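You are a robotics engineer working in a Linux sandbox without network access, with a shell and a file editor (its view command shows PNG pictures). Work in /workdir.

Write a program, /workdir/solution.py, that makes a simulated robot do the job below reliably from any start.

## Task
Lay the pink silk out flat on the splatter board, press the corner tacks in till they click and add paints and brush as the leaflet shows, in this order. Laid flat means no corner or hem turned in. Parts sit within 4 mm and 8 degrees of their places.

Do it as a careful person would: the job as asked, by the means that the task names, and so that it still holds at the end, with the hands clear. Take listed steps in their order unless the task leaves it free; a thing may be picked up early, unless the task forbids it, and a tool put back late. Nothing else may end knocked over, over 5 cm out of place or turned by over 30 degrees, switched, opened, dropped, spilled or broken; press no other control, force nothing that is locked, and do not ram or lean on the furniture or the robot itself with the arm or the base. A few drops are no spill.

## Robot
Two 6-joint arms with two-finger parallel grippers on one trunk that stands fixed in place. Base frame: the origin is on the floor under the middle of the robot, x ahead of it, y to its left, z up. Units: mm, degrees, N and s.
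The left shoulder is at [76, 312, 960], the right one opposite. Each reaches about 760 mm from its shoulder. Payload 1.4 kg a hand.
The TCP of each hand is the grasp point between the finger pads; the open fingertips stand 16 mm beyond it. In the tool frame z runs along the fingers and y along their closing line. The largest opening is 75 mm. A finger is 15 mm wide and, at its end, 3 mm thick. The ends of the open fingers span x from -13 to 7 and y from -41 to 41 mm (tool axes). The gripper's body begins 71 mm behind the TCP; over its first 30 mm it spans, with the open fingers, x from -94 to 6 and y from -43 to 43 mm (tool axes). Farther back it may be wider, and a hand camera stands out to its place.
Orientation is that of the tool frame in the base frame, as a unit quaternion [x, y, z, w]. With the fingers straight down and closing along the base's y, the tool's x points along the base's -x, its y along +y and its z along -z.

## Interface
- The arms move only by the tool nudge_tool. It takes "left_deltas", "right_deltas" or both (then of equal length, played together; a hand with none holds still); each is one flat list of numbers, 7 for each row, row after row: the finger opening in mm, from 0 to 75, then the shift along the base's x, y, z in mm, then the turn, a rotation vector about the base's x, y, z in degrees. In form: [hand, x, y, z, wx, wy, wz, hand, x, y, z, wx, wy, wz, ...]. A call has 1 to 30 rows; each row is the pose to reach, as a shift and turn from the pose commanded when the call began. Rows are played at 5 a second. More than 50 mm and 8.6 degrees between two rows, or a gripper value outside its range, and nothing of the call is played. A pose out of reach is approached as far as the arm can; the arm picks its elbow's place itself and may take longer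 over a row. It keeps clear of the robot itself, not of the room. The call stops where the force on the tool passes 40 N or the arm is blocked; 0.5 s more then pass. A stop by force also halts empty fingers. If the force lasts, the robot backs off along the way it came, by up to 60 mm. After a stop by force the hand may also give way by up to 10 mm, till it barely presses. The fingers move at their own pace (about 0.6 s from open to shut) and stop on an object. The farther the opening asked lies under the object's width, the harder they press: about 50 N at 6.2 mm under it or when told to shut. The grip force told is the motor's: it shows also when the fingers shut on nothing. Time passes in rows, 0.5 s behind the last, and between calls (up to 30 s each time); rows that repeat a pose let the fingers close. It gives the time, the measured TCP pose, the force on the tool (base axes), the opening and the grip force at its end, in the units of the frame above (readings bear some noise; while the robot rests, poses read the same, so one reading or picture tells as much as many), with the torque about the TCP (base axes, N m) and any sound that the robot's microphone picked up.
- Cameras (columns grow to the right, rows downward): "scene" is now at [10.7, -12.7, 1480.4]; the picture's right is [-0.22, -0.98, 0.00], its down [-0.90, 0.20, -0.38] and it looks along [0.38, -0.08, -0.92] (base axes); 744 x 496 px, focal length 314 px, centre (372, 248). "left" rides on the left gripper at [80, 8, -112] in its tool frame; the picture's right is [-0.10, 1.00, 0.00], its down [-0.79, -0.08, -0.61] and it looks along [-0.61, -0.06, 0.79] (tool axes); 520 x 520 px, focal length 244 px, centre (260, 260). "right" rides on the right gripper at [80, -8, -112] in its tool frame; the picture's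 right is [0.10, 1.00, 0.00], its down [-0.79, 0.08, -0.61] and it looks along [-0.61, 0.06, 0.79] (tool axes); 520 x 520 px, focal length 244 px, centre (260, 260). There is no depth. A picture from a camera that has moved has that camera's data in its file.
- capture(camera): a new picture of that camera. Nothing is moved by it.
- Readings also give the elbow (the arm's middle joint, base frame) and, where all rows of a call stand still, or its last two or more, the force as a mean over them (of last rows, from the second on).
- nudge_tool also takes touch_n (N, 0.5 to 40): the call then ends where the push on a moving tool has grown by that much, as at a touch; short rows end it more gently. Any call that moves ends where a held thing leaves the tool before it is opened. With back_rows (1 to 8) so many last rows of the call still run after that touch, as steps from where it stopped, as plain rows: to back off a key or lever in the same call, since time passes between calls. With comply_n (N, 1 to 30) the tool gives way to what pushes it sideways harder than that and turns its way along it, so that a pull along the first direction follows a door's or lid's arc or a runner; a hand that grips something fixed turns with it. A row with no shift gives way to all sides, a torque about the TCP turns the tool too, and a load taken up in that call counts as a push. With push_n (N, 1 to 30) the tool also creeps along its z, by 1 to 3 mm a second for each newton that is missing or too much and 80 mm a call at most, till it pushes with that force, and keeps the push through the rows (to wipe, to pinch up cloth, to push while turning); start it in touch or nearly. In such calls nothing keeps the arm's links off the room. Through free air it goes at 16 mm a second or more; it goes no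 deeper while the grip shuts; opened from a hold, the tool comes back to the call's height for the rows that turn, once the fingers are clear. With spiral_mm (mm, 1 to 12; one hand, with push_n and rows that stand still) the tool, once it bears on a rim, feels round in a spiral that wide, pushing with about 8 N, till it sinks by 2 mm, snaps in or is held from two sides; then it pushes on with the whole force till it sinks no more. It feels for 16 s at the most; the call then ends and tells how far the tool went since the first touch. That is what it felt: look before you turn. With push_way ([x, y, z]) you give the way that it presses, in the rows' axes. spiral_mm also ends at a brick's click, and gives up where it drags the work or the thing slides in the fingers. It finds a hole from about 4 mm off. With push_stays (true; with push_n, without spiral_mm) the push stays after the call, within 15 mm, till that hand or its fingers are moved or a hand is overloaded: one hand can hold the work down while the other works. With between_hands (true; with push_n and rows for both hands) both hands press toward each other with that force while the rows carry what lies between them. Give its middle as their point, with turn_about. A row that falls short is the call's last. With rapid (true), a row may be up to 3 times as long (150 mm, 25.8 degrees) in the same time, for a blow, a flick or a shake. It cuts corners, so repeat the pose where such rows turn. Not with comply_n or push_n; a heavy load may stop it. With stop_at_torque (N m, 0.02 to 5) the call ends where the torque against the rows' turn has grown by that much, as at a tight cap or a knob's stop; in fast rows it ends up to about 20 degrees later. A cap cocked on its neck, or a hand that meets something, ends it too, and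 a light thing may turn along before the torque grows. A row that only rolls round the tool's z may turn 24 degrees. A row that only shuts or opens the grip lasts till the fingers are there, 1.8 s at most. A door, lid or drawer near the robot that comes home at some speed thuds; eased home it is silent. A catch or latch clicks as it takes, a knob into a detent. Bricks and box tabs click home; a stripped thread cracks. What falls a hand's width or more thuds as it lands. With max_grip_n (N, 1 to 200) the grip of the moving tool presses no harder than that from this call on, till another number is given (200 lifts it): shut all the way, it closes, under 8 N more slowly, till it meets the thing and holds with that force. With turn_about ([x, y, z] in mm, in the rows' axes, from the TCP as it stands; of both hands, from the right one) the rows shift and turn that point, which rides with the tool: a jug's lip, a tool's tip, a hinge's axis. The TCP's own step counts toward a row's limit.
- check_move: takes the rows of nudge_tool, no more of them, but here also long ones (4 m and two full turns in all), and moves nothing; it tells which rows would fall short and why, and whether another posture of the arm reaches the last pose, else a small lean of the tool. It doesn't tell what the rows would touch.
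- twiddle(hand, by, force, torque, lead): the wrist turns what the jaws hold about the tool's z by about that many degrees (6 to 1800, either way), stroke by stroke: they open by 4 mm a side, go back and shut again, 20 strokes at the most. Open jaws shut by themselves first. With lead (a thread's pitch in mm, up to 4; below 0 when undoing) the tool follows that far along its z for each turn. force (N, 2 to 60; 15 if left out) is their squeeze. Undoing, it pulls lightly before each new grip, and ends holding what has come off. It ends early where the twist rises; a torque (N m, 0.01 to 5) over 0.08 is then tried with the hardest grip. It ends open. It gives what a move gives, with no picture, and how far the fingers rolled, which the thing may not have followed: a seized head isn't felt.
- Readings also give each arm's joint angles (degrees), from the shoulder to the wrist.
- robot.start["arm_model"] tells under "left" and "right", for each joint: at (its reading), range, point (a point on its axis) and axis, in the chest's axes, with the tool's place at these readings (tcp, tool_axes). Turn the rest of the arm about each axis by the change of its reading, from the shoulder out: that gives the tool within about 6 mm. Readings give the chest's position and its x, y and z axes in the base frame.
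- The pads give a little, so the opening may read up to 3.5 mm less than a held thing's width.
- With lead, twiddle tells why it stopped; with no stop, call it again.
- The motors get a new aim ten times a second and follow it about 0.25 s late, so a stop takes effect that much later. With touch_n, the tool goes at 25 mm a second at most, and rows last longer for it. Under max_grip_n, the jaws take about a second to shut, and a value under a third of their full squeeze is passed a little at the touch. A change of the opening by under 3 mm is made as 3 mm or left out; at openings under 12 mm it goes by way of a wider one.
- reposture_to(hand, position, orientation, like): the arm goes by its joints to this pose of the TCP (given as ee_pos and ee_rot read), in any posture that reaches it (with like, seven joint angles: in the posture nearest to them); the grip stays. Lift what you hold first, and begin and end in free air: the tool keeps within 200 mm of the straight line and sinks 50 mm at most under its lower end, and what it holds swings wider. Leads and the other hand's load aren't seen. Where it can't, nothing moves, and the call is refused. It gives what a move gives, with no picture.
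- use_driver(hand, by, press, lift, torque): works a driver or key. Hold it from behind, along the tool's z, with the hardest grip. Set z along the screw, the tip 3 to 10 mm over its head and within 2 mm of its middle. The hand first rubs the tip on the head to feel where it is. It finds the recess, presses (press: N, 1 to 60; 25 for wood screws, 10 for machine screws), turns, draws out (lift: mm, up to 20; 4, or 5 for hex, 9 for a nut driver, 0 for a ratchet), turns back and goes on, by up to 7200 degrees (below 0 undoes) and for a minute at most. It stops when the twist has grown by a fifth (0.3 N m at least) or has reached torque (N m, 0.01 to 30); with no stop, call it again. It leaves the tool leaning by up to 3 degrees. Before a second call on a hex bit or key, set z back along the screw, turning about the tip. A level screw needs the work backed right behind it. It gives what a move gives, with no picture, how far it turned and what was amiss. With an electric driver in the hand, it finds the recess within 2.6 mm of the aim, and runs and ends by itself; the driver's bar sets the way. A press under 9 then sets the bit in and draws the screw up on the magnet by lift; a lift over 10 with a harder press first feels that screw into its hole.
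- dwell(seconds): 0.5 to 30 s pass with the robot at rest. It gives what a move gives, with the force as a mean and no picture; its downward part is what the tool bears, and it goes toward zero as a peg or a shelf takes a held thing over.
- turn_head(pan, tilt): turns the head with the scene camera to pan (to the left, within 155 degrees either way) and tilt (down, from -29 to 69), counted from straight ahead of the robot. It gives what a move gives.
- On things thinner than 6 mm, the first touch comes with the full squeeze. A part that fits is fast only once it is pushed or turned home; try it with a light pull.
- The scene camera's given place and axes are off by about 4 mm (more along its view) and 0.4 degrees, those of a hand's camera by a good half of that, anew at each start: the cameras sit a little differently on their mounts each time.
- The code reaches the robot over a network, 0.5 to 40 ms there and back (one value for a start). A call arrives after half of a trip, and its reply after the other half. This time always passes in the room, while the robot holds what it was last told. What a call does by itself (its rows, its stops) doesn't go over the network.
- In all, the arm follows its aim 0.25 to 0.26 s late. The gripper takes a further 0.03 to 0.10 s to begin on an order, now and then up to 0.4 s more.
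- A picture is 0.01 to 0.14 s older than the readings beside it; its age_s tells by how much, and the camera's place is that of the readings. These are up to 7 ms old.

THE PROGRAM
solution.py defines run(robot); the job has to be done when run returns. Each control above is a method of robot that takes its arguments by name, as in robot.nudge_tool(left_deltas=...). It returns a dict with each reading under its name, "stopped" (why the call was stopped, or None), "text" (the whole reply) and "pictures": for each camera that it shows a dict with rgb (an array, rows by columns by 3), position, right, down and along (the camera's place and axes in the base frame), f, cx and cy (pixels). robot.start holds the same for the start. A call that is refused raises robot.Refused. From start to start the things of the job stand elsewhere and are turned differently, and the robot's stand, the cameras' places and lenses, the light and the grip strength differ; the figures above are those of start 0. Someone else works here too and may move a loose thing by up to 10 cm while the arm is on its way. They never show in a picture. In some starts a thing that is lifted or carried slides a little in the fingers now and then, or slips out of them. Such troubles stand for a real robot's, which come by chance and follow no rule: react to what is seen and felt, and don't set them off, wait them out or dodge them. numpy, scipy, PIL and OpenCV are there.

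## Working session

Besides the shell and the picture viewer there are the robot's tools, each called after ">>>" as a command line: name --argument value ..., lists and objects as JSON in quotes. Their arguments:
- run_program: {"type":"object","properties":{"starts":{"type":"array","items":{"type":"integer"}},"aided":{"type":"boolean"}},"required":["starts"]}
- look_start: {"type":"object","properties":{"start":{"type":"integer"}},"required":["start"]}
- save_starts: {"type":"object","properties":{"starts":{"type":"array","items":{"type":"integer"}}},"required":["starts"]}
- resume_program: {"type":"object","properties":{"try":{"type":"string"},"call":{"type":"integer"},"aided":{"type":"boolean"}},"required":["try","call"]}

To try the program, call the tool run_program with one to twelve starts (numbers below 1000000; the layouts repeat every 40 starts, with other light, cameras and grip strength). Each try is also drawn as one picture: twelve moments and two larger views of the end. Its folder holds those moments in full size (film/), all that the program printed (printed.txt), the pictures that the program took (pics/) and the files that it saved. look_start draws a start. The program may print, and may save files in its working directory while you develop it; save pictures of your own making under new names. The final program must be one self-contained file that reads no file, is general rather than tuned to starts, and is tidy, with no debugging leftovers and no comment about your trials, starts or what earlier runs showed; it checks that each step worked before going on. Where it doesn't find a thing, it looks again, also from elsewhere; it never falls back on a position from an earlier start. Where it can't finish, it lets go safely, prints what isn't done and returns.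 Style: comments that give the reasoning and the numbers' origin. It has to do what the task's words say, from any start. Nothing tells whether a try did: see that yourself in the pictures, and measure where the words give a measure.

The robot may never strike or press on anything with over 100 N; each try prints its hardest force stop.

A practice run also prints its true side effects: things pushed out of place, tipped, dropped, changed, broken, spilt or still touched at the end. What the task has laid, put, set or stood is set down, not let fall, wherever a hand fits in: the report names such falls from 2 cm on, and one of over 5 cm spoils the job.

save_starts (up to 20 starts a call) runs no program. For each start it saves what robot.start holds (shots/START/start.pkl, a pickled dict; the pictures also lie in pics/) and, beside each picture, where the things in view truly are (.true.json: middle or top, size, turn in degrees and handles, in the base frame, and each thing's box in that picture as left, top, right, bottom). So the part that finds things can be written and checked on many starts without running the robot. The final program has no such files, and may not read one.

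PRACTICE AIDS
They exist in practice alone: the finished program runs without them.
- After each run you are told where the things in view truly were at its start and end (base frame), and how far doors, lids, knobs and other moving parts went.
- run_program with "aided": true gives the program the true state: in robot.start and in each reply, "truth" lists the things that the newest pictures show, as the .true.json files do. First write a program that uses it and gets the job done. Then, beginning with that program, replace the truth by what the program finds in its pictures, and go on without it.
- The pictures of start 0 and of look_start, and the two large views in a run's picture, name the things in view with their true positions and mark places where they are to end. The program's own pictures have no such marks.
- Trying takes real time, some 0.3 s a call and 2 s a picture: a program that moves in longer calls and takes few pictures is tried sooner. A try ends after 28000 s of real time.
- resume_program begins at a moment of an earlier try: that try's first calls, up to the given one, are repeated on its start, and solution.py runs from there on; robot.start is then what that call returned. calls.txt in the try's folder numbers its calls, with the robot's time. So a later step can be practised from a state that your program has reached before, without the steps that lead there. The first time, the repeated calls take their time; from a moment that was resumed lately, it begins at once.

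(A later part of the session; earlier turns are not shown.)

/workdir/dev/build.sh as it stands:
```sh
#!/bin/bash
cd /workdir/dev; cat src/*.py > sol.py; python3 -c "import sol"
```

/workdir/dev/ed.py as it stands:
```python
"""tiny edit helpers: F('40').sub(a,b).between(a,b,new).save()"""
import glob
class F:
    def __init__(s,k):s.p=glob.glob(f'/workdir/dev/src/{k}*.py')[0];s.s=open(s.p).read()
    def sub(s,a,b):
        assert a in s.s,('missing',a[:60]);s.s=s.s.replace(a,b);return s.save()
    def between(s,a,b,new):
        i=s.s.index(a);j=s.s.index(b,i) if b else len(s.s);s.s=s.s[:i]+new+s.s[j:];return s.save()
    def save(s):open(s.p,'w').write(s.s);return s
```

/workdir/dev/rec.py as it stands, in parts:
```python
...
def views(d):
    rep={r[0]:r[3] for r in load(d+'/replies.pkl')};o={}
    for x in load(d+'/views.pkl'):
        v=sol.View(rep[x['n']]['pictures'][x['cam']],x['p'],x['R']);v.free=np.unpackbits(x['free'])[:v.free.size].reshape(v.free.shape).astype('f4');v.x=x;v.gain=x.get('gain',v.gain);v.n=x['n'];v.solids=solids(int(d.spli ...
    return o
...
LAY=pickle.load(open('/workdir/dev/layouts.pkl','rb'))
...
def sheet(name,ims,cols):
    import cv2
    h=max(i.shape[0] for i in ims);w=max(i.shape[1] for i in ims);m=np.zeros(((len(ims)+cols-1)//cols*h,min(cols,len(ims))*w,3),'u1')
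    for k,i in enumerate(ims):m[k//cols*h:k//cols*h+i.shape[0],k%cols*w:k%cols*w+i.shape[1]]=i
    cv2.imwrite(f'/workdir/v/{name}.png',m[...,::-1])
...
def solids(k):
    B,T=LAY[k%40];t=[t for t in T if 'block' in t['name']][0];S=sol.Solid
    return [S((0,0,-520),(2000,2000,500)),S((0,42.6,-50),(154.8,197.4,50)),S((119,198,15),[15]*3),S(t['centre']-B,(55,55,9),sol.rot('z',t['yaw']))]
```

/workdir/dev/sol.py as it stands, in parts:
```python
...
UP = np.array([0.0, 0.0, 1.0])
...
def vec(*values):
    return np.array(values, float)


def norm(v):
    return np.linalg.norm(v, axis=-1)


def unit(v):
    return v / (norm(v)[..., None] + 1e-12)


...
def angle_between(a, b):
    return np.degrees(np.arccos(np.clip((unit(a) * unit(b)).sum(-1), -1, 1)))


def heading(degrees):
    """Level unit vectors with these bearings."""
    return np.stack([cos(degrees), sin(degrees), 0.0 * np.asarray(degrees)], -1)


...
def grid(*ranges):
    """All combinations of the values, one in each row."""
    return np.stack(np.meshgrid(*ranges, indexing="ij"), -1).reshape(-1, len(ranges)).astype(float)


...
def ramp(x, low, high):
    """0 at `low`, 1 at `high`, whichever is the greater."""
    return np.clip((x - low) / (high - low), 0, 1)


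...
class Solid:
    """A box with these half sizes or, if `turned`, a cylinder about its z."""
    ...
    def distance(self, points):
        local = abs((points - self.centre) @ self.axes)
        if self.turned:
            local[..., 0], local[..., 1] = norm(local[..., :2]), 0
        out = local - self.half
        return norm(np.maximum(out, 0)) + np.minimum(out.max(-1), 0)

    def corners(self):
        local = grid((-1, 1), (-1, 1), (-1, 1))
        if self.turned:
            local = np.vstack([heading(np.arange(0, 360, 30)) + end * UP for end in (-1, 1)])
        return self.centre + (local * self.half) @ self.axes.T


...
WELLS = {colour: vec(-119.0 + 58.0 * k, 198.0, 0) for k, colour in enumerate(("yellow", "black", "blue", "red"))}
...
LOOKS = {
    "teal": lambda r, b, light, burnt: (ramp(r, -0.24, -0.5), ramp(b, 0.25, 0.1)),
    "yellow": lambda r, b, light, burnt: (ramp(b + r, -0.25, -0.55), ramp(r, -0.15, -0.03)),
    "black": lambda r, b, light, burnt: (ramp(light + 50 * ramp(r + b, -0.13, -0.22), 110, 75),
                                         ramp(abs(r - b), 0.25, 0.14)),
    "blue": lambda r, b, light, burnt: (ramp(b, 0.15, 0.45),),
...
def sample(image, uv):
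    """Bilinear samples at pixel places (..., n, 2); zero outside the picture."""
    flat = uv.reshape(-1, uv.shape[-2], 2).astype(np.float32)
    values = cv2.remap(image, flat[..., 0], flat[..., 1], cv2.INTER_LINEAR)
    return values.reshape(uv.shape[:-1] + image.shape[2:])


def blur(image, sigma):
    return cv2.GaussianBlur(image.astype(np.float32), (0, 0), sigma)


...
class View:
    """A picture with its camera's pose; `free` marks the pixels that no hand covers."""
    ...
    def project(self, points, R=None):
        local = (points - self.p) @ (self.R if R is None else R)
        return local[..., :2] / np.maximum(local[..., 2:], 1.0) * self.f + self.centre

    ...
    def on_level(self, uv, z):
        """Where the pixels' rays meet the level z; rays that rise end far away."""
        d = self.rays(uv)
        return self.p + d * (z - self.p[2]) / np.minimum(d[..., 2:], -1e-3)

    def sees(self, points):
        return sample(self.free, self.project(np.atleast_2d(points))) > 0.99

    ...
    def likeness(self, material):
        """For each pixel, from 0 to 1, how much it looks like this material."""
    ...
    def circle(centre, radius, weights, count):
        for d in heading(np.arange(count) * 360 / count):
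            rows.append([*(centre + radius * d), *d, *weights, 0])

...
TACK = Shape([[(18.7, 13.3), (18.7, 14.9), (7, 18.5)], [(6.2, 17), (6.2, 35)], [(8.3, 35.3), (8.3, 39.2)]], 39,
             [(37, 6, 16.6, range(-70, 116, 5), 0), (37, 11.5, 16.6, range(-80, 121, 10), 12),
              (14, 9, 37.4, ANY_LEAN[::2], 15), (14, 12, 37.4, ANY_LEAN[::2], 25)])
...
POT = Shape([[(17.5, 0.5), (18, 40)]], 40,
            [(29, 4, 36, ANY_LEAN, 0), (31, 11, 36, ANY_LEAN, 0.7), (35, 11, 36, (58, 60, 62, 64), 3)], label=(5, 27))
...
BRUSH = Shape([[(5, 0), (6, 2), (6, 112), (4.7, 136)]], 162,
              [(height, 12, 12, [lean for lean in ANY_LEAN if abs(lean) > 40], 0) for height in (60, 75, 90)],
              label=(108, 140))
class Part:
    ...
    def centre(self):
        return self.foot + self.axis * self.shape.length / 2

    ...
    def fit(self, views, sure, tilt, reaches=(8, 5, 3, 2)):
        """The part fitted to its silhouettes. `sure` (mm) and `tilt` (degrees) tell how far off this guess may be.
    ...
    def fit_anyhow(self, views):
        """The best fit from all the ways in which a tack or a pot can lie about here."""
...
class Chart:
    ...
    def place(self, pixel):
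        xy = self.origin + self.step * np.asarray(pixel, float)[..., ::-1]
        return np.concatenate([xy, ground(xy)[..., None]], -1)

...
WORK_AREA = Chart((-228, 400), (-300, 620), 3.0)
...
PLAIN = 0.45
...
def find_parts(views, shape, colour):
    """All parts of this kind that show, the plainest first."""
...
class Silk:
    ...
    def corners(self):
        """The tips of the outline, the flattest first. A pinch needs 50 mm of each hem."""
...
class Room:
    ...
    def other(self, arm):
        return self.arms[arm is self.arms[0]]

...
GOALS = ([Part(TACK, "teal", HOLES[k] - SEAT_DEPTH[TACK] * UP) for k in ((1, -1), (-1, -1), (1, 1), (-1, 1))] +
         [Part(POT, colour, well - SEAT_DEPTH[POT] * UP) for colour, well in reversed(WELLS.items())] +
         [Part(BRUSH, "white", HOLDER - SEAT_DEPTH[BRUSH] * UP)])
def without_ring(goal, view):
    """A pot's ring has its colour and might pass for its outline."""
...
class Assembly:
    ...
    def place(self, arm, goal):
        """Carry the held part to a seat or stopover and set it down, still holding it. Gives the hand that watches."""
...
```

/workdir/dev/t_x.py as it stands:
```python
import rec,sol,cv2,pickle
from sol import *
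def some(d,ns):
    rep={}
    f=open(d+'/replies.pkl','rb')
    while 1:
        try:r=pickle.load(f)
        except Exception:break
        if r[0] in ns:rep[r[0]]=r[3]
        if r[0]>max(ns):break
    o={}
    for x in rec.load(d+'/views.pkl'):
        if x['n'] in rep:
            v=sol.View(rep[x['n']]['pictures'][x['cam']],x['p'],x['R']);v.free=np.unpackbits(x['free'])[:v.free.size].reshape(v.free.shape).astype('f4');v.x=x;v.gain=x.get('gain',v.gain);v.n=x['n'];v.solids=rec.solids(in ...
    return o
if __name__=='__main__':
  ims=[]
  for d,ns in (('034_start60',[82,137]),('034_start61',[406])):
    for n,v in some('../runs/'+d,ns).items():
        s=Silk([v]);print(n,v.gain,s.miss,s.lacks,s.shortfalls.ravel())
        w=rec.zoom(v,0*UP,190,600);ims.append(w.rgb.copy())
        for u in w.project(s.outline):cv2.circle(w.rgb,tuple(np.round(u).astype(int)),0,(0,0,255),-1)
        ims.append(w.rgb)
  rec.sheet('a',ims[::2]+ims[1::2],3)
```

View /workdir/v/a.png

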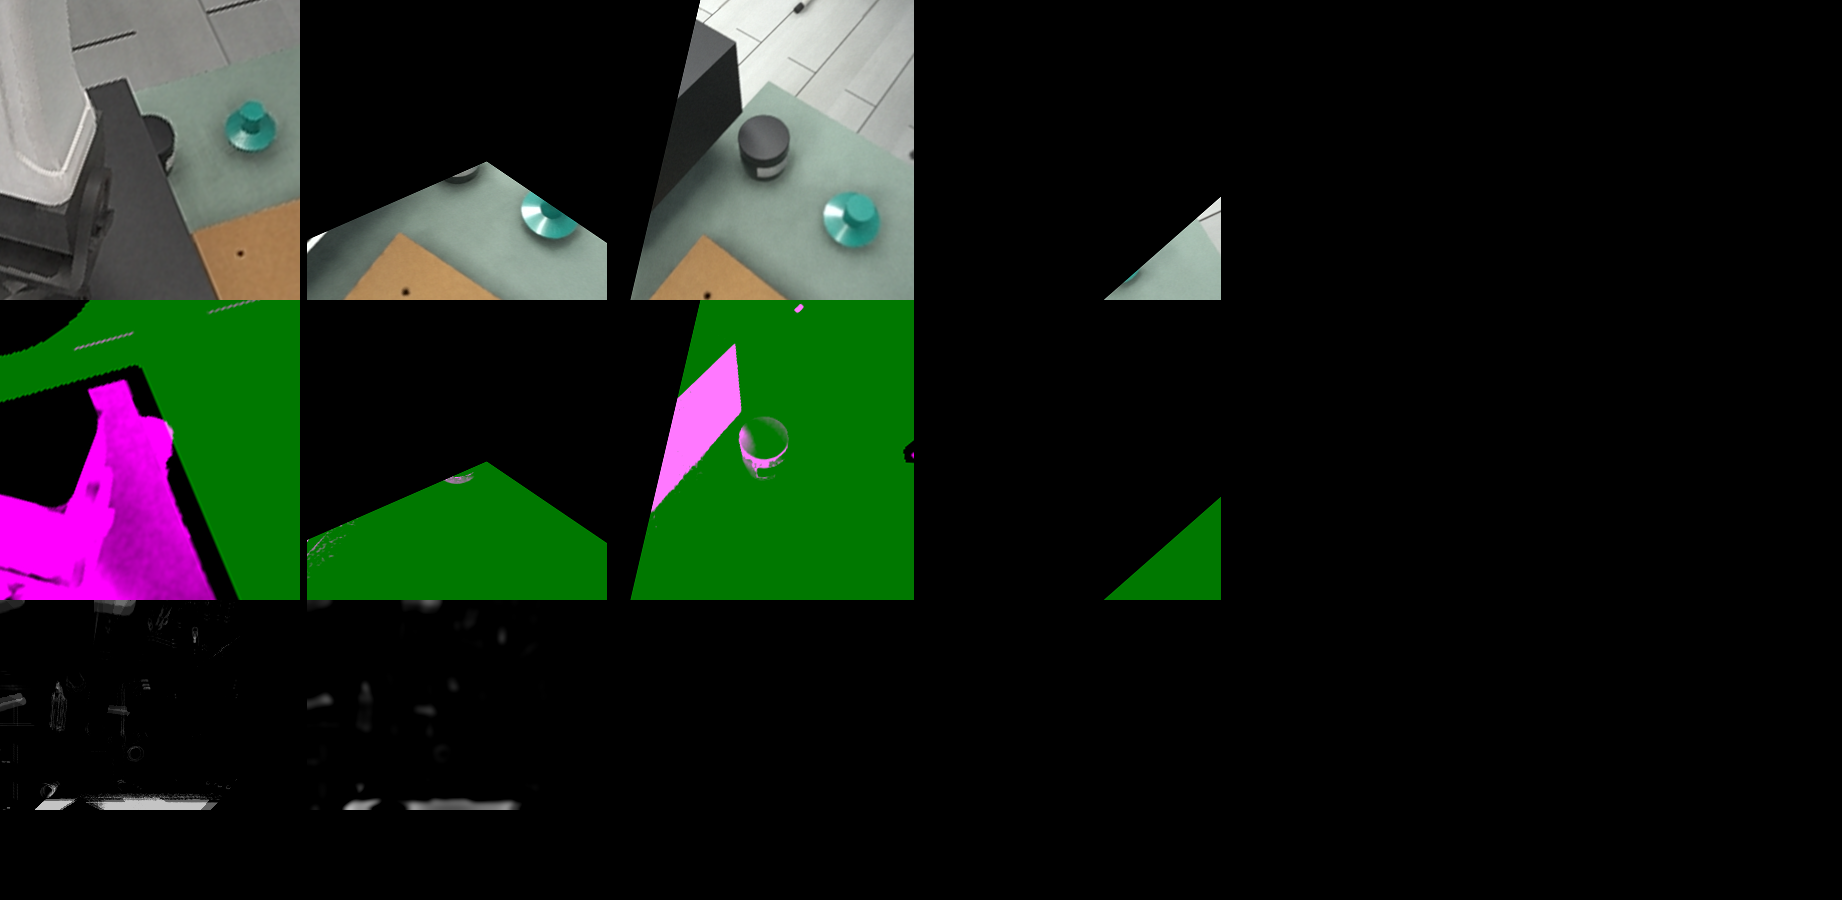

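```bash
cd /workdir/dev
sed -n 1,150p src/20_board.py; grep -n "class Solid" -A45 src/10_geometry.py; ls -d ../runs/*/views.pkl | wc -l; df -h /workdir | tail -1
```

```text
# --------------------------------------------------------------- the board
# Its measures come from close pictures of it; they are good to about 0.3 mm.

TABLE = -20.0
BOARD_HALF, STRIP_END, OUTLINE = 154.8, 240.0, 125.0
HOLES = {(i, j): vec(131.0 * i, 95.0 * j, 0) for i in (-1, 1) for j in (-1, 1)}
HOLE_MARK, RING = 5.3, 25.8
# The leaflet puts each pot into the ring of its colour.
WELLS = {colour: vec(-119.0 + 58.0 * k, 198.0, 0) for k, colour in enumerate(("yellow", "black", "blue", "red"))}
HOLDER, HOLDER_HALF = vec(119.0, 198.0, 30.0), 15.0
PAINT = {"table": (150, 175, 160), "board": (188, 200, 212), "wood": (214, 183, 134), "yellow": (235, 205, 50),
         "black": (60, 60, 62), "blue": (70, 110, 215), "red": (215, 60, 60)}
# Tests for each material, on red and blue less green (as shares of the brightness), the brightness (160 on the
# table) and how near the pixel is to burning out. Each ramp lies midway between the material and its like.
LOOKS = {
    "teal": lambda r, b, light, burnt: (ramp(r, -0.24, -0.5), ramp(b, 0.25, 0.1)),
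    "yellow": lambda r, b, light, burnt: (ramp(b + r, -0.25, -0.55), ramp(r, -0.15, -0.03)),
    "black": lambda r, b, light, burnt: (ramp(light + 50 * ramp(r + b, -0.13, -0.22), 110, 75),
                                         ramp(abs(r - b), 0.25, 0.14)),
    "blue": lambda r, b, light, burnt: (ramp(b, 0.15, 0.45),),
    "red": lambda r, b, light, burnt: (ramp(r + b, 0.3, 0.8), ramp(r, 0.1, 0.3)),
    "white": lambda r, b, light, burnt: (ramp(light, 100, 140), ramp(r, -0.1, -0.05), ramp(r - b, 0.25, 0.15)),
    "wood": lambda r, b, light, burnt: (ramp(r, 0.03, 0.15), ramp(b, -0.14, -0.24), ramp(b + r, -0.5, -0.3)),
    "table": lambda r, b, light, burnt: (ramp(r + b, -0.1, -0.17), ramp(r + b, -0.48, -0.38)),
    # In its sheen, or where it burns out, pink fades to white, and only the board's blue tinge tells the two apart.
    "silk": lambda r, b, light, burnt: (ramp(r - b / 2 + 0.09 * np.maximum(burnt, ramp(light, 195, 230)), 0, 0.09),
                                        ramp(b, -0.16, -0.09), ramp(r, 0.7, 0.5), ramp(light, 60, 90)),
}


def sample(image, uv):
    """Bilinear samples at pixel places (..., n, 2); zero outside the picture."""
    flat = uv.reshape(-1, uv.shape[-2], 2).astype(np.float32)
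    values = cv2.remap(image, flat[..., 0], flat[..., 1], cv2.INTER_LINEAR)
    return values.reshape(uv.shape[:-1] + image.shape[2:])


def blur(image, sigma):
    return cv2.GaussianBlur(image.astype(np.float32), (0, 0), sigma)


def grow(mask, pixels):
    disc = cv2.getStructuringElement(cv2.MORPH_ELLIPSE, (2 * pixels + 1,) * 2)
    return cv2.dilate(mask.astype(np.uint8), disc) > 0


def shrink(mask, pixels):
    return ~grow(~mask, pixels)


def blobs(mask, least):
    """The mask's connected pieces of at least so many pixels, largest first."""
    count, labels, stats, _ = cv2.connectedComponentsWithStats(mask.astype(np.uint8))
    order = sorted(range(1, count), key=lambda k: -stats[k, 4])
    return [labels == k for k in order if stats[k, 4] >= least]


def pixels_of(mask):
    return np.argwhere(mask)[:, ::-1].astype(float)


class View:
    """A picture with its camera's pose; `free` marks the pixels that no hand covers."""

    def __init__(self, picture, position=None, axes=None):
        self.rgb = np.asarray(picture["rgb"])
        self.smooth = blur(self.rgb, 0.7)
        self.f = picture["f"]
        self.centre = vec(picture["cx"], picture["cy"]) - 0.5
        if position is None:
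            position = vec(*picture["position"])
            axes = turn(rotvec(np.column_stack([picture[k] for k in ("right", "down", "along")])))
        self.p, self.R = position, axes
        self.free = np.ones(self.rgb.shape[:2], np.float32)
        self.gain, self.maps, self.solids = np.ones(3), {}, []

    def project(self, points, R=None):
        local = (points - self.p) @ (self.R if R is None else R)
        return local[..., :2] / np.maximum(local[..., 2:], 1.0) * self.f + self.centre

    def rays(self, uv):
        flat = (uv - self.centre) / self.f
        return unit(np.concatenate([flat, np.ones_like(flat[..., :1])], -1) @ self.R.T)

    def on_level(self, uv, z):
        """Where the pixels' rays meet the level z; rays that rise end far away."""
        d = self.rays(uv)
        return self.p + d * (z - self.p[2]) / np.minimum(d[..., 2:], -1e-3)

    def sees(self, points):
        return sample(self.free, self.project(np.atleast_2d(points))) > 0.99

    def screened(self, points):
        """Which points lie in, or close behind, one of the view's solids."""
        way = points + np.arange(3, 50, 3)[:, None, None] * unit(self.p - points)
        return np.min([solid.distance(way).min(0) for solid in self.solids], 0) < 0.8

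    def shift(self, change):
        self.p, self.R = self.p + change[:3], turn(change[3:]) @ self.R

    def outline_of(self, points):
        """Mask of the convex body that these points span."""
        mask = np.zeros(self.free.shape, np.uint8)
        ahead = points[(points - self.p) @ self.R[:, 2] > 5]
        if len(ahead) > 2:
            uv = np.clip(self.project(ahead), -2e4, 2e4)
            cv2.fillConvexPoly(mask, cv2.convexHull(np.round(uv).astype(np.int32)), 1)
        return mask > 0

    def hide(self, points, margin):
        self.free[grow(self.outline_of(points), margin)] = 0

    def balance(self, usual):
        """Find exposure and colour cast from the table and the board's rim, if enough of them shows."""
        points = grid(np.arange(-195, 170, 12), np.arange(-200, 480, 12), [0])
        points = points[abs(points).max(1) > OUTLINE + 8]
        points[:, 2] = ground(points)
        ratio = ((sample(self.smooth, self.project(points)) + 1) / board_colours(points))[self.sees(points)]
        if usual is not None:
            # A camera keeps its cast, so what has quite another colour is something that lies on the table.
            self.gain, ratio = usual, ratio[abs(ratio / ratio[:, 1:2] - usual / usual[1]).max(1) < 0.15]
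        if len(ratio) > 30:
            self.gain = np.median(ratio / ratio[:, 1:2], 0) * np.percentile(ratio[:, 1], 60)

    def likeness(self, material):
        """For each pixel, from 0 to 1, how much it looks like this material."""
        if material not in self.maps:
            colour = self.smooth / np.float32(self.gain)
            light = colour.mean(2)
            # The added 10 keeps the grain of dark pixels from passing for colour.
            r, g, b = np.moveaxis(colour / (light[..., None] + 10), 2, 0)
            burnt = ramp(self.smooth[..., 0], 235, 253)
            self.maps[material] = np.minimum.reduce(LOOKS[material](r - g, b - g, light, burnt)).astype(np.float32)
        return self.maps[material]


def ground(points):
    """Height of the board or the table under these places."""
    x, y = points[..., 0], points[..., 1]
    return np.where((abs(x) < BOARD_HALF) & (y > -BOARD_HALF) & (y < STRIP_END), 0.0, TABLE)


def board_edges():
    """Rows of: point, direction across the edge, RGB weights of the step there, 1 for a thin dark line."""
    rows, grey = [], (0.58, 0.58, 0.58)
    # Board to table loses mostly blue, board to wood gains red as well, wood to table loses red.
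    off_board, onto_wood, off_wood = (-0.45, 0, -0.9), (0.4, 0, -0.9), (-1, 0, 0)

    def line(a, b, across, weights, thin=0):
        for p in np.linspace(a, b, int(norm(vec(*a) - b) / 7.5))[1:-1]:
113:class Solid:
114-    """A box with these half sizes or, if `turned`, a cylinder about its z."""
115-
116-    def __init__(self, centre, half, axes=np.eye(3), turned=False):
117-        self.centre, self.half, self.axes, self.turned = vec(*centre), vec(*half), axes, turned
118-
119-    def distance(self, points):
120-        local = abs((points - self.centre) @ self.axes)
121-        if self.turned:
122-            local[..., 0], local[..., 1] = norm(local[..., :2]), 0
123-        out = local - self.half
124-        return norm(np.maximum(out, 0)) + np.minimum(out.max(-1), 0)
125-
126-    def corners(self):
127-        local = grid((-1, 1), (-1, 1), (-1, 1))
128-        if self.turned:
129-            local = np.vstack([heading(np.arange(0, 360, 30)) + end * UP for end in (-1, 1)])
130-        return self.centre + (local * self.half) @ self.axes.T
131-
132-
133-# -------------------------------------------------------------- kinematics
134-# Link sizes are those of robot.start["arm_model"]. Both arms are alike when
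135-# the joints are counted as: swing, shoulder, elbow, wrist pitch, wrist yaw, roll.
136-
137-FINGERS_DOWN = np.diag([-1.0, 1.0, -1.0])
138-ARM_BASE = {"left": vec(60, 300, 960), "right": vec(60, -300, 960)}
139-SHOULDER_OUT, UPPER_ARM, FOREARM, WRIST_LINK = 20.0, 264.0, 252.24, 74.0
140-FOREARM_KINK = 13.76
141-WRIST_TO_TCP = vec(44, 0, 166.3)
142-# The elbow's low end is not its stop: nearly stretched, the arm cannot be steered.
143-JOINT_LOW = vec(-120, -60, 24, -88, -88, -118)
144-JOINT_HIGH = vec(120, 118, 165, 88, 88, 118)
145-
146-
147-def link_angles(q):
148-    """Forward lean from the upright of upper arm, forearm and wrist link."""
149-    return q[..., 1], q[..., 1] + q[..., 2] - FOREARM_KINK, q[..., 1] + q[..., 2] + q[..., 3]
150-
151-
152-def forward(q):
153-    """TCP pose, from the arm's base, for joint angles (..., 6)."""
154-    a, b, c = link_angles(q)
155-    out = SHOULDER_OUT + UPPER_ARM * sin(a) + FOREARM * sin(b) + WRIST_LINK * sin(c)
156-    up = UPPER_ARM * cos(a) + FOREARM * cos(b) + WRIST_LINK * cos(c)
157-    wrist = np.stack([out * cos(q[..., 0]), out * sin(q[..., 0]), up], -1)
158-    R = rot("z", q[..., 0]) @ rot("y", c - 180) @ rot("x", q[..., 4]) @ rot("z", q[..., 5]) @ FINGERS_DOWN
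118
/dev/vda        252G   19G   63G  23% /
```

```bash
cd /workdir/dev && cat > mk_surveys.py <<'EOF'
"""Caches the first survey's views of every logged run: surveys/<run>.pkl"""
import rec,sol,glob,re,os,pickle,numpy as np
from t_x import some
os.makedirs('surveys',exist_ok=True)
for d in sorted(glob.glob('/workdir/runs/0[234]*')):
    name=d.split('/')[-1]
    if os.path.exists(f'surveys/{name}.pkl') or not os.path.exists(d+'/views.pkl') or not os.path.exists(d+'/out.txt'):continue
    txt=open(d+'/out.txt').read();m=re.search(r'\[(\d+) \d+s\] found',txt)
    if not m or 'snap \n' not in txt:continue
    n=int(m[1]);X=[x for x in rec.load(d+'/views.pkl') if x['n']<=n]
    k=max([i for i,x in enumerate(X) if x['cam']=='scene'],default=None)
    if k is None or not X[-1].get('truth'):continue
    V=some(d,[x['n'] for x in X[k:]])
    pickle.dump([dict(v.x,rgb=v.rgb,f=v.f,c=v.centre+.5) for v in V.values()],open(f'surveys/{name}.pkl','wb'))
EOF
time python3 mk_surveys.py; ls surveys | wc -l
cat > t_black.py <<'EOF'
import rec,sol,glob,pickle,sys
from sol import *
def load(f):
    k=int(f.split('start')[-1][:-4].split('_')[0]);B=rec.LAY[k%40][0];V=[];T={}
    for x in pickle.load(open(f,'rb')):
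        v=View(dict(rgb=x['rgb'],f=x['f'],cx=x['c'][0],cy=x['c'][1]),x['p'],x['R']);v.free=np.unpackbits(x['free'])[:v.free.size].reshape(v.free.shape).astype('f4');v.gain=x['gain'];v.solids=rec.solids(k);v.cam=x['cam'];V.append(v)
        for t in x['truth']:
            if 'centre' in t:T[t['name'],tuple(t['centre'])]=t
    return V,B,list(T.values())
if __name__=='__main__':
  rows=[]
  for f in sorted(glob.glob('surveys/*.pkl')):
    V,B,T=load(f);t=[t for t in T if 'black' in t['name']]
    if not t or t[0]['tilt']>10:continue
    c=t[0]['centre']-B;s=''
    for v in V:
        lid=c+20*UP+np.vstack([r*heading(np.arange(0,360,30)) for r in (6,13)])
        if v.sees(lid).all():
            col=sample(v.smooth,v.project(lid))/v.gain;l=col.mean(1);m=np.median(col,0);r,g,b=m/(m.mean()+10)
            rows.append((np.median(l),r-g,b-g,angle_between(unit(v.p-c),UP),v.cam=='scene'));s+=f' {np.median(l):.0f}'
    print(f[8:-4],s,end=' | ')
  rows=np.array(rows);np.set_printoptions(precision=2)
  print();print(np.percentile(rows,(1,10,50,90,97,100),axis=0))
EOF
python3 t_black.py
```

```text
50
025_start0  42 58 61 51 55 56 | 025_start26  50 70 59 64 51 | 026_start17  55 56 78 67 | 026_start22  44 56 52 | 026_start30  67 99 | 026_start33  53 | 026_start5  40 56 | 026_start8  47 58 72 57 | 031_start48  49 60 69 58 | 031_start50  53 64 | 031_start54  60 67 99 | 031_start62  41 55 52 | 031_start63  41 61 | 031_start69  47 60 | 031_start73  49 | 031_start75  120 | 032_start108  45 58 64 58 56 50 | 032_start84  80 95 | 032_start99  51 60 | 034_start115  113 | 034_start176  40 51 57 45 | 034_start252  46 | 034_start253  43 47 52 47 | 034_start55  56 96 | 034_start58  41 54 | 034_start61  44 55 | 034_start64  41 55 52 | 034_start66  46 58 64 50 | 035_start61  43 55 | 037_start61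  44 55 | 041_start117  41 56 | 041_start185  58 108 | 041_start60  58 66 88 | 041_start61  44 56 | 041_start67  50 | 041_start71  42 54 | 041_start72  52 55 | 041_start74  50 61 73 64 | 041_start76  56 64 | 041_start78  45 49 61 48 | 041_start79  41 57 49 | 041_start90  54 65 | 044_start404  78 99 | 044_start408  47 59 70 58 | 044_start414  60 69 106 | 044_start422  45 54 54 | 044_start487  92 83 | 044_start492  47 | 044_start515  114 | 044_start518  42 48 61 48 | 
[[ 40.25  -0.08  -0.02  13.01   0.  ]
 [ 43.61  -0.06  -0.01  19.68   0.  ]
 [ 55.72  -0.04   0.02  35.63   0.  ]
 [ 80.26  -0.03   0.04  47.77   1.  ]
 [105.81  -0.02   0.04  55.72   1.  ]
 [120.11  -0.01   0.05  61.74   1.  ]]
real	0m3.977s
user	0m2.199s
sys	0m1.507s
```

```bash
cd /workdir/dev && cat > t_black2.py <<'EOF'
from t_black import *
def plate_mask(v,B):
    plate=Solid(vec(0,0,830)-B,(160,428,40));uv=np.dstack(np.indices(v.free.shape)[::-1])
    for z in (110,70,30):
        v.free[(plate.distance(v.on_level(uv,z))<6)&(v.p[2]>z)]=0
VAR={'old':LOOKS['black'],
 'a':lambda r,b,light,burnt:(ramp(light+90*ramp(r+b,-0.08,-0.2),155,100),ramp(abs(r-b),0.25,0.14)),
 'b':lambda r,b,light,burnt:(np.maximum(ramp(light+50*ramp(r+b,-0.13,-0.22),110,75),0.6*ramp(light+90*ramp(r+b,-0.06,-0.18),145,125)),ramp(abs(r-b),0.25,0.14)),
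}
import multiprocessing as mp
def one(f):
    V,B,T=load(f);t=[t for t in T if 'black' in t['name']]
    if not t:return None
    c=t[0]['centre']-B;o=[]
    for v in V:plate_mask(v,B)
    for name,fn in VAR.items():
        LOOKS['black']=fn
        for v in V:v.maps={}
        votes=sum(WORK_AREA.votes(V,'black',h) for h in (22,36))/2;votes=blur(votes,3)-blur(votes,9);good=(0,0);bad=(0,0)
        for _ in range(4):
            _,peak,_,px=cv2.minMaxLoc(votes)
            if peak<0.12:break
            cv2.circle(votes,px,10,0,-1);p=Part(POT,'black',WORK_AREA.place(px)).fit_anyhow(V)
            if norm(p.centre-c)<8:good=max(good,(peak,p.quality),key=sum)
            else:bad=max(bad,(peak,p.quality),key=lambda x:sum(x)+(x[0]>.2 and x[1]>.45))
        o+=[*good,*bad]
    return f[8:-4],o
if __name__=='__main__':
    cv2.setNumThreads(1);np.set_printoptions(precision=2)
    R=[r for r in mp.Pool(2).map(one,sorted(glob.glob('surveys/*.pkl'))) if r]
    for n,o in R:
        o=np.reshape(o,(-1,4))
        if o[:,0].min()<.3 or o[:,1].min()<.6 or (o[:,2:].sum(1)>.75).any():print(n,*o)
    print(np.percentile([o for n,o in R],(0,10,50,90,100),axis=0))
EOF
time python3 t_black2.py
```

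```text
025_start26 [0.53 0.73 0.13 0.71] [0.57 0.75 0.19 0.32] [0.54 0.73 0.15 0.8 ]
026_start17 [0.56 0.73 0.43 0.75] [0.58 0.72 0.43 0.75] [0.56 0.73 0.42 0.66]
026_start33 [0.47 0.74 0.47 0.57] [0.56 0.7  0.45 0.54] [0.51 0.74 0.46 0.57]
026_start8 [0.58 0.79 0.43 0.7 ] [0.58 0.76 0.44 0.84] [0.58 0.79 0.42 0.7 ]
031_start48 [0.58 0.77 0.43 0.58] [0.58 0.74 0.43 0.76] [0.58 0.77 0.43 0.56]
031_start73 [0.48 0.73 0.43 0.78] [0.55 0.73 0.43 0.78] [0.5  0.73 0.43 0.78]
031_start75 [0.17 0.26 0.13 0.11] [0.33 0.66 0.16 0.72] [0.27 0.67 0.14 0.36]
032_start99 [0.56 0.69 0.44 0.74] [0.55 0.69 0.43 0.71] [0.56 0.7  0.43 0.74]
034_start115 [0.18 0.25 0.   0.  ] [0.37 0.67 0.18 0.41] [0.31 0.71 0.15 0.44]
034_start176 [0.57 0.9  0.42 0.69] [0.57 0.88 0.43 0.69] [0.57 0.9  0.42 0.69]
034_start253 [0.56 0.93 0.23 0.21] [0.55 0.92 0.21 0.82] [0.55 0.92 0.17 0.82]
034_start55 [0.41 0.64 0.42 0.62] [0.54 0.69 0.44 0.68] [0.47 0.69 0.42 0.64]
037_start61 [0.54 0.95 0.25 0.19] [0.54 0.95 0.23 0.76] [0.54 0.95 0.26 0.19]
041_start185 [0.32 0.58 0.17 0.1 ] [0.48 0.66 0.2  0.2 ] [0.43 0.67 0.18 0.13]
041_start67 [0.52 0.75 0.43 0.72] [0.55 0.75 0.44 0.77] [0.53 0.75 0.42 0.72]
041_start71 [0.52 0.93 0.44 0.78] [0.52 0.92 0.44 0.74] [0.52 0.93 0.44 0.81]
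041_start74 [0.58 0.72 0.43 0.74] [0.59 0.72 0.43 0.74] [0.58 0.73 0.43 0.69]
044_start404 [0.32 0.59 0.18 0.28] [0.54 0.63 0.19 0.32] [0.4  0.61 0.19 0.35]
044_start408 [0.58 0.77 0.44 0.53] [0.58 0.75 0.43 0.61] [0.58 0.78 0.43 0.63]
044_start515 [0.17 0.29 0.19 0.19] [0.36 0.6  0.19 0.32] [0.3  0.65 0.15 0.37]
[[0.17 0.25 0.   0.   0.33 0.6  0.14 0.18 0.27 0.61 0.13 0.13]
 [0.37 0.61 0.13 0.12 0.52 0.66 0.18 0.23 0.42 0.67 0.15 0.2 ]
 [0.54 0.77 0.24 0.29 0.55 0.75 0.25 0.39 0.54 0.78 0.22 0.37]
 [0.58 0.94 0.43 0.72 0.58 0.93 0.43 0.76 0.58 0.95 0.43 0.72]
 [0.59 0.97 0.47 0.78 0.59 0.95 0.45 0.84 0.58 0.97 0.46 0.82]]
real	1m10.937s
user	2m2.265s
sys	0m4.540s
```

```bash
cd /workdir/dev && python3 - <<'EOF'
from t_black2 import *
np.set_printoptions(precision=2)
ims=[]
for n in ('026_start8','031_start73','034_start55','041_start74','034_start253','037_start61'):
    V,B,T=load(f'surveys/{n}.pkl');c=[t for t in T if 'black' in t['name']][0]['centre']-B
    for v in V:plate_mask(v,B)
    LOOKS['black']=VAR['a']
    votes=sum(WORK_AREA.votes(V,'black',h) for h in (22,36))/2;ims.append(cv2.resize(np.uint8(np.dstack([votes*255]*3))[::-1,::-1],None,fx=1.4,fy=1.4));votes=blur(votes,3)-blur(votes,9)
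    for _ in range(3):
        _,peak,_,px=cv2.minMaxLoc(votes);cv2.circle(votes,px,10,0,-1);p=Part(POT,'black',WORK_AREA.place(px)).fit_anyhow(V)
        print(n,B[:2],c,round(peak,2),p.centre,p.axis,round(p.quality,2))
rec.sheet('a',ims,3)
EOF
```

```text
026_start8 [400. -40.] [ 30. 323.   0.] 0.58 [ 29.8  323.07  -0.1 ] [-0.01  0.    1.  ] 0.76
026_start8 [400. -40.] [ 30. 323.   0.] 0.44 [-233.72  234.22   -1.97] [-1.   -0.04  0.  ] 0.84
026_start8 [400. -40.] [ 30. 323.   0.] 0.43 [-233.55  289.6    -2.03] [-1.   -0.01  0.  ] 0.74
031_start73 [400. -90.] [-65. 508.   0.] 0.55 [-64.87 507.76  -1.77] [ 0. -0.  1.] 0.73
031_start73 [400. -90.] [-65. 508.   0.] 0.44 [-233.69  254.69   -1.96] [-1.   -0.03  0.  ] 0.77
031_start73 [400. -90.] [-65. 508.   0.] 0.43 [-233.76  309.5    -2.04] [-1.   -0.01  0.  ] 0.78
034_start55 [400. -40.] [-165.  473.    0.] 0.54 [-165.66  471.73    1.09] [ 0.   -0.01  1.  ] 0.69
034_start55 [400. -40.] [-165.  473.    0.] 0.44 [-233.55  282.83   -1.97] [-1.    0.01  0.  ] 0.68
034_start55 [400. -40.] [-165.  473.    0.] 0.44 [-233.72  210.03   -1.99] [-1.   -0.02  0.  ] 0.66
041_start74 [400. -40.] [ 18. 316.   0.] 0.59 [ 18.56 316.12  -0.21] [-0.  0.  1.] 0.72
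041_start74 [400. -40.] [ 18. 316.   0.] 0.43 [-233.69  233.46   -1.99] [-1.   -0.03  0.  ] 0.74
041_start74 [400. -40.] [ 18. 316.   0.] 0.43 [-233.62  288.07   -1.99] [-1.   -0.01  0.  ] 0.71
034_start253 [450. -90.] [173. 409.   0.] 0.55 [173.21 408.31  -0.  ] [-0. -0.  1.] 0.92
034_start253 [450. -90.] [173. 409.   0.] 0.25 [-232.67  274.69    0.18] [-0. -0.  1.] 0.12
034_start253 [450. -90.] [173. 409.   0.] 0.21 [286.34 -91.44  -2.07] [ 0.26  0.97 -0.  ] 0.82
037_start61 [450. -90.] [189. 320.   0.] 0.54 [188.97 318.67  -0.08] [-0.  0.  1.] 0.95
037_start61 [450. -90.] [189. 320.   0.] 0.29 [199.32 155.32   0.21] [-0.  0.  1.] 0.07
037_start61 [450. -90.] [189. 320.   0.] 0.26 [-234.01  283.78   -2.93] [-1.   -0.01  0.  ] 0.44
```

View /workdir/v/a.png

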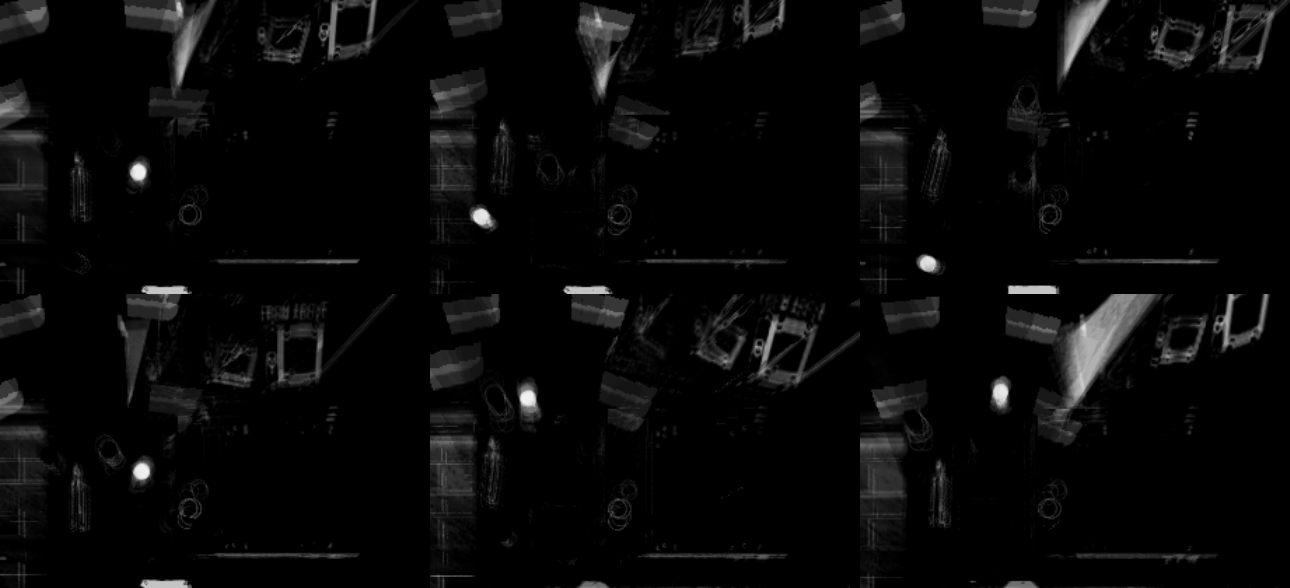

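```bash
cd /workdir/dev && python3 - <<'EOF'
from t_black2 import *
ims=[]
for n in ('026_start8','031_start73','044_start515'):
    V,B,T=load(f'surveys/{n}.pkl')
    for v in V[1:3]:
        im=v.rgb.copy();im=np.uint8(255*(im/255.)**.6)
        for z,c in ((870,(255,0,0)),(790,(0,0,255))):
            P=grid([160],np.arange(-428,429,6),[z])-B;P=P[(P-v.p)@v.R[:,2]>10]
            for u in v.project(P):cv2.circle(im,tuple(np.round(np.clip(u,-999,999)).astype(int)),1,c,-1)
        ims.append(im[::-1,::-1][200:]);print(v.p+B)
rec.sheet('a',ims,2)
EOF
```

```text
[201.6 290.7 986.1]
[198.3 371.1 982.6]
[199.3 249.5 983.9]
[193.9 337.9 986.4]
[272.7 296.1 985.3]
[251.1 337.6 991. ]
```

View /workdir/v/a.png

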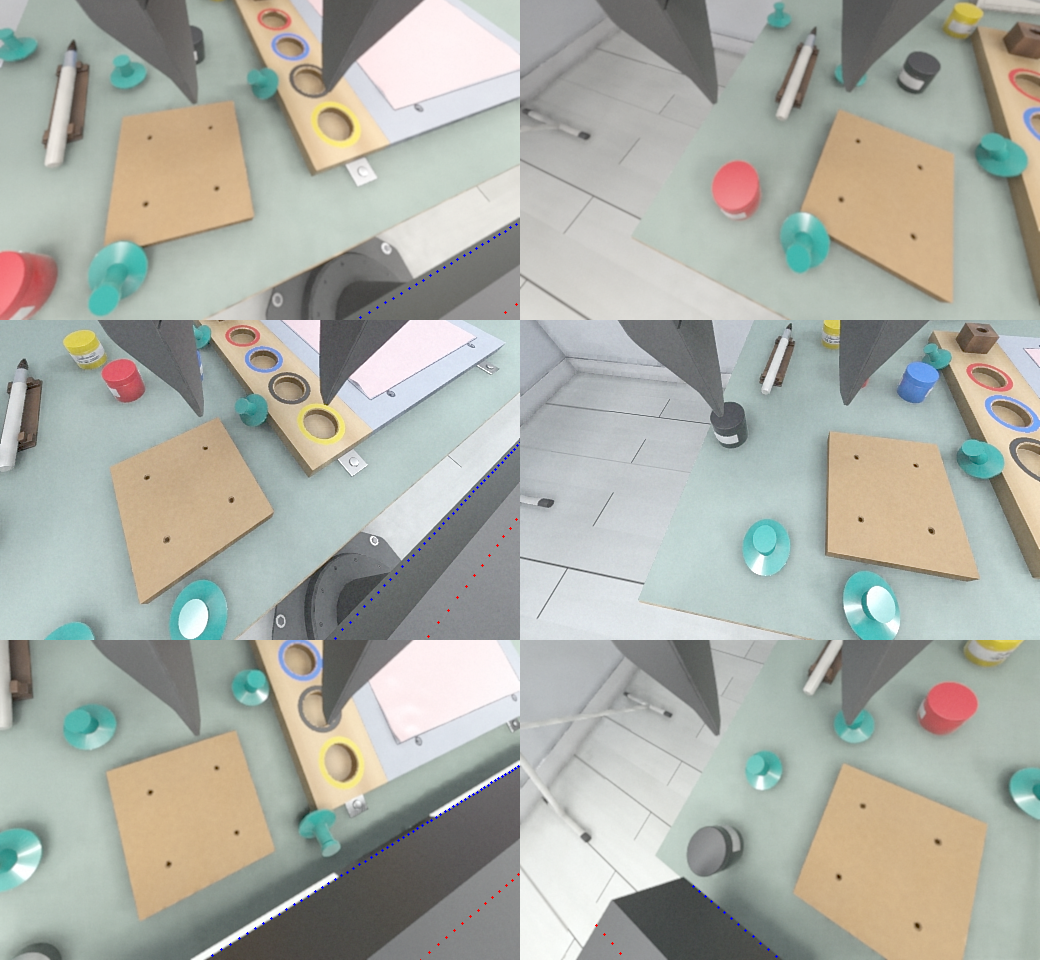

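```bash
cd /workdir/dev && cat > t_black3.py <<'EOF'
from t_black2 import *
import re,os
from t_x import some
def one(name):
    d='/workdir/runs/'+name;X=[x['n'] for x in rec.load(d+'/views.pkl') if x['cam']!='scene'];jobs=[]
    for m in re.finditer(r'\[(\d+) \d+s\] (examined 2|before pick|held|seated) <black pot \[(.*?)\] tilt (\d+)@(-?\d+) q(\S+) err \[(.*?)\] t(\d+)',open(d+'/out.txt').read()):
        n=int(m[1]);c=vec(*map(float,m[3].split()));e=vec(*map(float,m[7].split()))
        if norm(e)>10 or int(m[8])>10:continue
        jobs.append((m[2],[x for x in X if x<=n][-(1 if m[2]=='before pick' else 2):],c-e))
    if not jobs:return []
    V=some(d,sorted({n for j in jobs for n in j[1]}));out=[];goal=GOALS[6]
    for kind,ns,c in jobs:
        o=[]
        for fn in VAR.values():
            LOOKS['black']=fn;vs=[V[n] for n in ns]
            for v in vs:v.maps={}
            if kind in('held','seated'):vs=[without_ring(goal,v) for v in vs]
            p=Part(POT,'black',c-20*UP+(1,-1,0)).fit(vs,(8,8,1) if len(vs)==1 else 3,3,(6,4,2));o+=[norm((p.centre-c)[:2]),p.quality]
        out.append((kind,o))
    return out
if __name__=='__main__':
    cv2.setNumThreads(1);np.set_printoptions(precision=2)
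    R=sum(mp.Pool(2).map(one,[f[8:-4] for f in sorted(glob.glob('surveys/*.pkl'))]),[])
    for kind in ('examined 2','before pick','held','seated'):
        A=np.array([o for k,o in R if k==kind and o[1]>0]);print(kind,len(A));print(np.percentile(A,(0,10,50,90,100),axis=0))
EOF
time python3 t_black3.py
```

```text
examined 2 40
[[0.02 0.59 0.05 0.6  0.02 0.6 ]
 [0.15 0.67 0.27 0.63 0.17 0.67]
 [0.65 0.72 0.77 0.69 0.68 0.73]
 [2.07 0.87 2.34 0.83 2.18 0.87]
 [2.59 0.91 2.55 0.88 2.59 0.9 ]]
before pick 80
[[0.08 0.55 0.08 0.54 0.08 0.58]
 [0.21 0.64 0.24 0.6  0.26 0.63]
 [0.65 0.77 0.79 0.73 0.71 0.75]
 [1.44 0.88 1.66 0.85 1.5  0.88]
 [2.31 0.96 2.33 0.95 2.34 0.97]]
held 79
[[0.11 0.36 0.16 0.44 0.12 0.43]
 [0.29 0.58 0.33 0.58 0.29 0.58]
 [0.75 0.65 0.67 0.66 0.7  0.66]
 [1.5  0.72 1.56 0.72 1.5  0.73]
 [5.27 0.82 5.27 0.79 5.27 0.77]]
seated 47
[[0.03 0.03 0.03 0.65 0.02 0.67]
 [0.19 0.54 0.17 0.83 0.18 0.91]
 [0.42 0.97 0.45 0.97 0.41 0.98]
 [0.77 1.   0.72 1.   0.74 1.  ]
 [1.22 1.   1.06 1.   1.08 1.  ]]
real	0m12.347s
user	0m18.763s
sys	0m3.359s
```

```bash
cd /workdir/dev && python3 - <<'EOF'
from ed import F
F('20').sub('''    "black": lambda r, b, light, burnt: (ramp(light + 50 * ramp(r + b, -0.13, -0.22), 110, 75),
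                                         ramp(abs(r - b), 0.25, 0.14)),''','''    # A black lid that mirrors the lamp gets as light as 120, but lacks the green of the table in shade.
    "black": lambda r, b, light, burnt: (np.maximum(ramp(light + 50 * ramp(r + b, -0.13, -0.22), 110, 75),
                                                    0.6 * ramp(light + 90 * ramp(r + b, -0.06, -0.18), 145, 125)),
                                         ramp(abs(r - b), 0.25, 0.14)),''')
F('50').sub('''        top = self.plate.corners()[:, 2].max()
        hidden = (self.plate.distance(view.on_level(uv, top)) < 6) & (view.p[2] > top)
''','''        hidden = np.any([(self.plate.distance(view.on_level(uv, level)) < 6) & (view.p[2] > level)
                         for level in self.plate.centre[2] + self.plate.half[2] * vec(-1, 0, 1)], 0)
''')
F('30').sub('''        if part.quality > PLAIN and all(norm(part.centre - other.centre) > 20 for other in kept):
            kept.append(part)''','''        new = all(norm(part.centre - other.centre) > 20 for other in kept)
        # Past the table's near edge, the robot's dark feet show on the floor.
        if new and part.quality > PLAIN and part.centre[0] > TABLE_EDGE:
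            kept.append(part)''')
F('20').sub('TABLE = -20.0\n','TABLE, TABLE_EDGE = -20.0, -215.0\n')
EOF
./build.sh; python3 - <<'EOF'
import rec,sol,numpy as np
from sol import *
from t_black import load
import glob
# where is the table's near edge, relative to the board?
for f in sorted(glob.glob('surveys/*.pkl'))[::3]:
    V,B,T=load(f);xs=np.arange(-260,-170,1.);o=[]
    for v in V:
        P=grid(xs,np.arange(260,500,10),[-20]).reshape(len(xs),-1,3);uv=v.project(P);l=sample(v.likeness('table'),uv);s=sample(v.free,uv)>.99
        ok=s[(xs>-225)&(xs<-195)].all(0)
        if ok.sum()>3:o.append(xs[np.argmax(np.median((l*s)[:,ok],1)>.5)])
    print(f[8:-4],B[:2],o)
EOF
cd ..; grep -h -E "gripped" runs/0[34]*/out.txt | python3 -c "
import sys,re,numpy as np
A=[]
for l in sys.stdin:
    m=re.search(r'gripped (\S+) \[(.*?)\] <(\w+)( pot)? \[(.*?)\] tilt (\d+)',l)
    if m:
        e=np.array(list(map(float,m[2].split())));k=(m[4] or m[3])+('T' if int(m[6])>15 else '');A.append((k,np.linalg.norm(e)))
for k in set(a[0] for a in A):
    x=[a[1] for a in A if a[0]==k];print(k,len(x),np.percentile(x,(50,75,90,97,100)).round(1))
"
```

```text
025_start0 [ 500. -140.] [np.float64(-217.0), np.float64(-214.0), np.float64(-213.0)]
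026_start22 [450. -40.] [np.float64(-217.0), np.float64(-213.0), np.float64(-214.0)]
026_start5 [ 450. -190.] [np.float64(-217.0), np.float64(-213.0), np.float64(-214.0)]
031_start50 [450. -40.] [np.float64(-215.0), np.float64(-214.0), np.float64(-214.0)]
031_start63 [500. -40.] [np.float64(-215.0), np.float64(-214.0), np.float64(-213.0)]
031_start75 [350. -40.] [np.float64(-211.0), np.float64(-239.0)]
032_start99 [400. -40.] [np.float64(-214.0), np.float64(-213.0)]
034_start252 [ 500. -140.] [np.float64(-217.0), np.float64(-213.0), np.float64(-213.0)]
034_start58 [450. -90.] [np.float64(-215.0), np.float64(-213.0), np.float64(-213.0)]
034_start66 [350. -40.] [np.float64(-212.0), np.float64(-202.0)]
041_start117 [350.  10.] [np.float64(-212.0), np.float64(-215.0)]
041_start61 [450. -90.] [np.float64(-216.0), np.float64(-213.0), np.float64(-213.0)]
041_start72 [ 450. -190.] [np.float64(-216.0), np.float64(-214.0), np.float64(-213.0)]
041_start78 [ 500. -140.] [np.float64(-216.0), np.float64(-214.0), np.float64(-214.0)]
044_start404 [500. -40.] [np.float64(-217.0), np.float64(-214.0), np.float64(-213.0)]
044_start422 [450. -40.] [np.float64(-216.0), np.float64(-213.0), np.float64(-214.0)]
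044_start515 [350. -40.] [np.float64(-212.0), np.float64(-229.0)]
 potT 1 [0.2 0.2 0.2 0.2 0.2]
brushT 39 [1.4 2.6 3.8 5.2 6. ]
 pot 145 [ 1.3  2.1  3.6  7.7 17.1]
tack 120 [1.2 1.8 2.6 4.9 6.7]
tackT 74 [1.1 1.8 3.1 5.  5.3]
```

```bash
cd /workdir/dev && diff -r src src_043 | head -50; cat > t_surv.py <<'EOF'
from t_black2 import *
def one(f):
    V,B,T=load(f);s=''
    for v in V:plate_mask(v,B)
    for shape,colour in [(TACK,'teal'),(BRUSH,'white')]+[(POT,c) for c in WELLS]:
        P=find_parts(V,shape,colour)
        C=[t['centre']-B for t in T if t['name']=={TACK:'silk tack',BRUSH:'white splatter brush',POT:colour+' paint pot'}[shape]]
        for c in C:
            if not any(norm(p.centre-c)<8 for p in P):s+=f' MISS {colour} {c}'
        for p in P:
            if not any(norm(p.centre-c)<8 for c in C):s+=f' FALSE {colour} {p.centre} {p.quality:.2f}'
    return f[8:-4],s
if __name__=='__main__':
    cv2.setNumThreads(1)
    for n,s in mp.Pool(2).map(one,sorted(glob.glob('surveys/*.pkl'))):
        if s:print(n,s)
EOF
time python3 t_surv.py
```

```text
diff -r src/20_board.py src_043/20_board.py
4c4
< TABLE, TABLE_EDGE = -20.0, -215.0
---
> TABLE = -20.0
18,20c18
<     # A black lid that mirrors the lamp gets as light as 120, but lacks the green of the table in shade.
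<     "black": lambda r, b, light, burnt: (np.maximum(ramp(light + 50 * ramp(r + b, -0.13, -0.22), 110, 75),
<                                                     0.6 * ramp(light + 90 * ramp(r + b, -0.06, -0.18), 145, 125)),
---
>     "black": lambda r, b, light, burnt: (ramp(light + 50 * ramp(r + b, -0.13, -0.22), 110, 75),
diff -r src/30_parts.py src_043/30_parts.py
281,283c281
<         new = all(norm(part.centre - other.centre) > 20 for other in kept)
<         # Past the table's near edge, the robot's dark feet show on the floor.
<         if new and part.quality > PLAIN and part.centre[0] > TABLE_EDGE:
---
>         if part.quality > PLAIN and all(norm(part.centre - other.centre) > 20 for other in kept):
diff -r src/50_room.py src_043/50_room.py
106,107c106,107
<         hidden = np.any([(self.plate.distance(view.on_level(uv, level)) < 6) & (view.p[2] > level)
<                          for level in self.plate.centre[2] + self.plate.half[2] * vec(-1, 0, 1)], 0)
---
>         top = self.plate.corners()[:, 2].max()
>         hidden = (self.plate.distance(view.on_level(uv, top)) < 6) & (view.p[2] > top)
real	2m22.013s
user	4m8.617s
sys	0m1.930s
```

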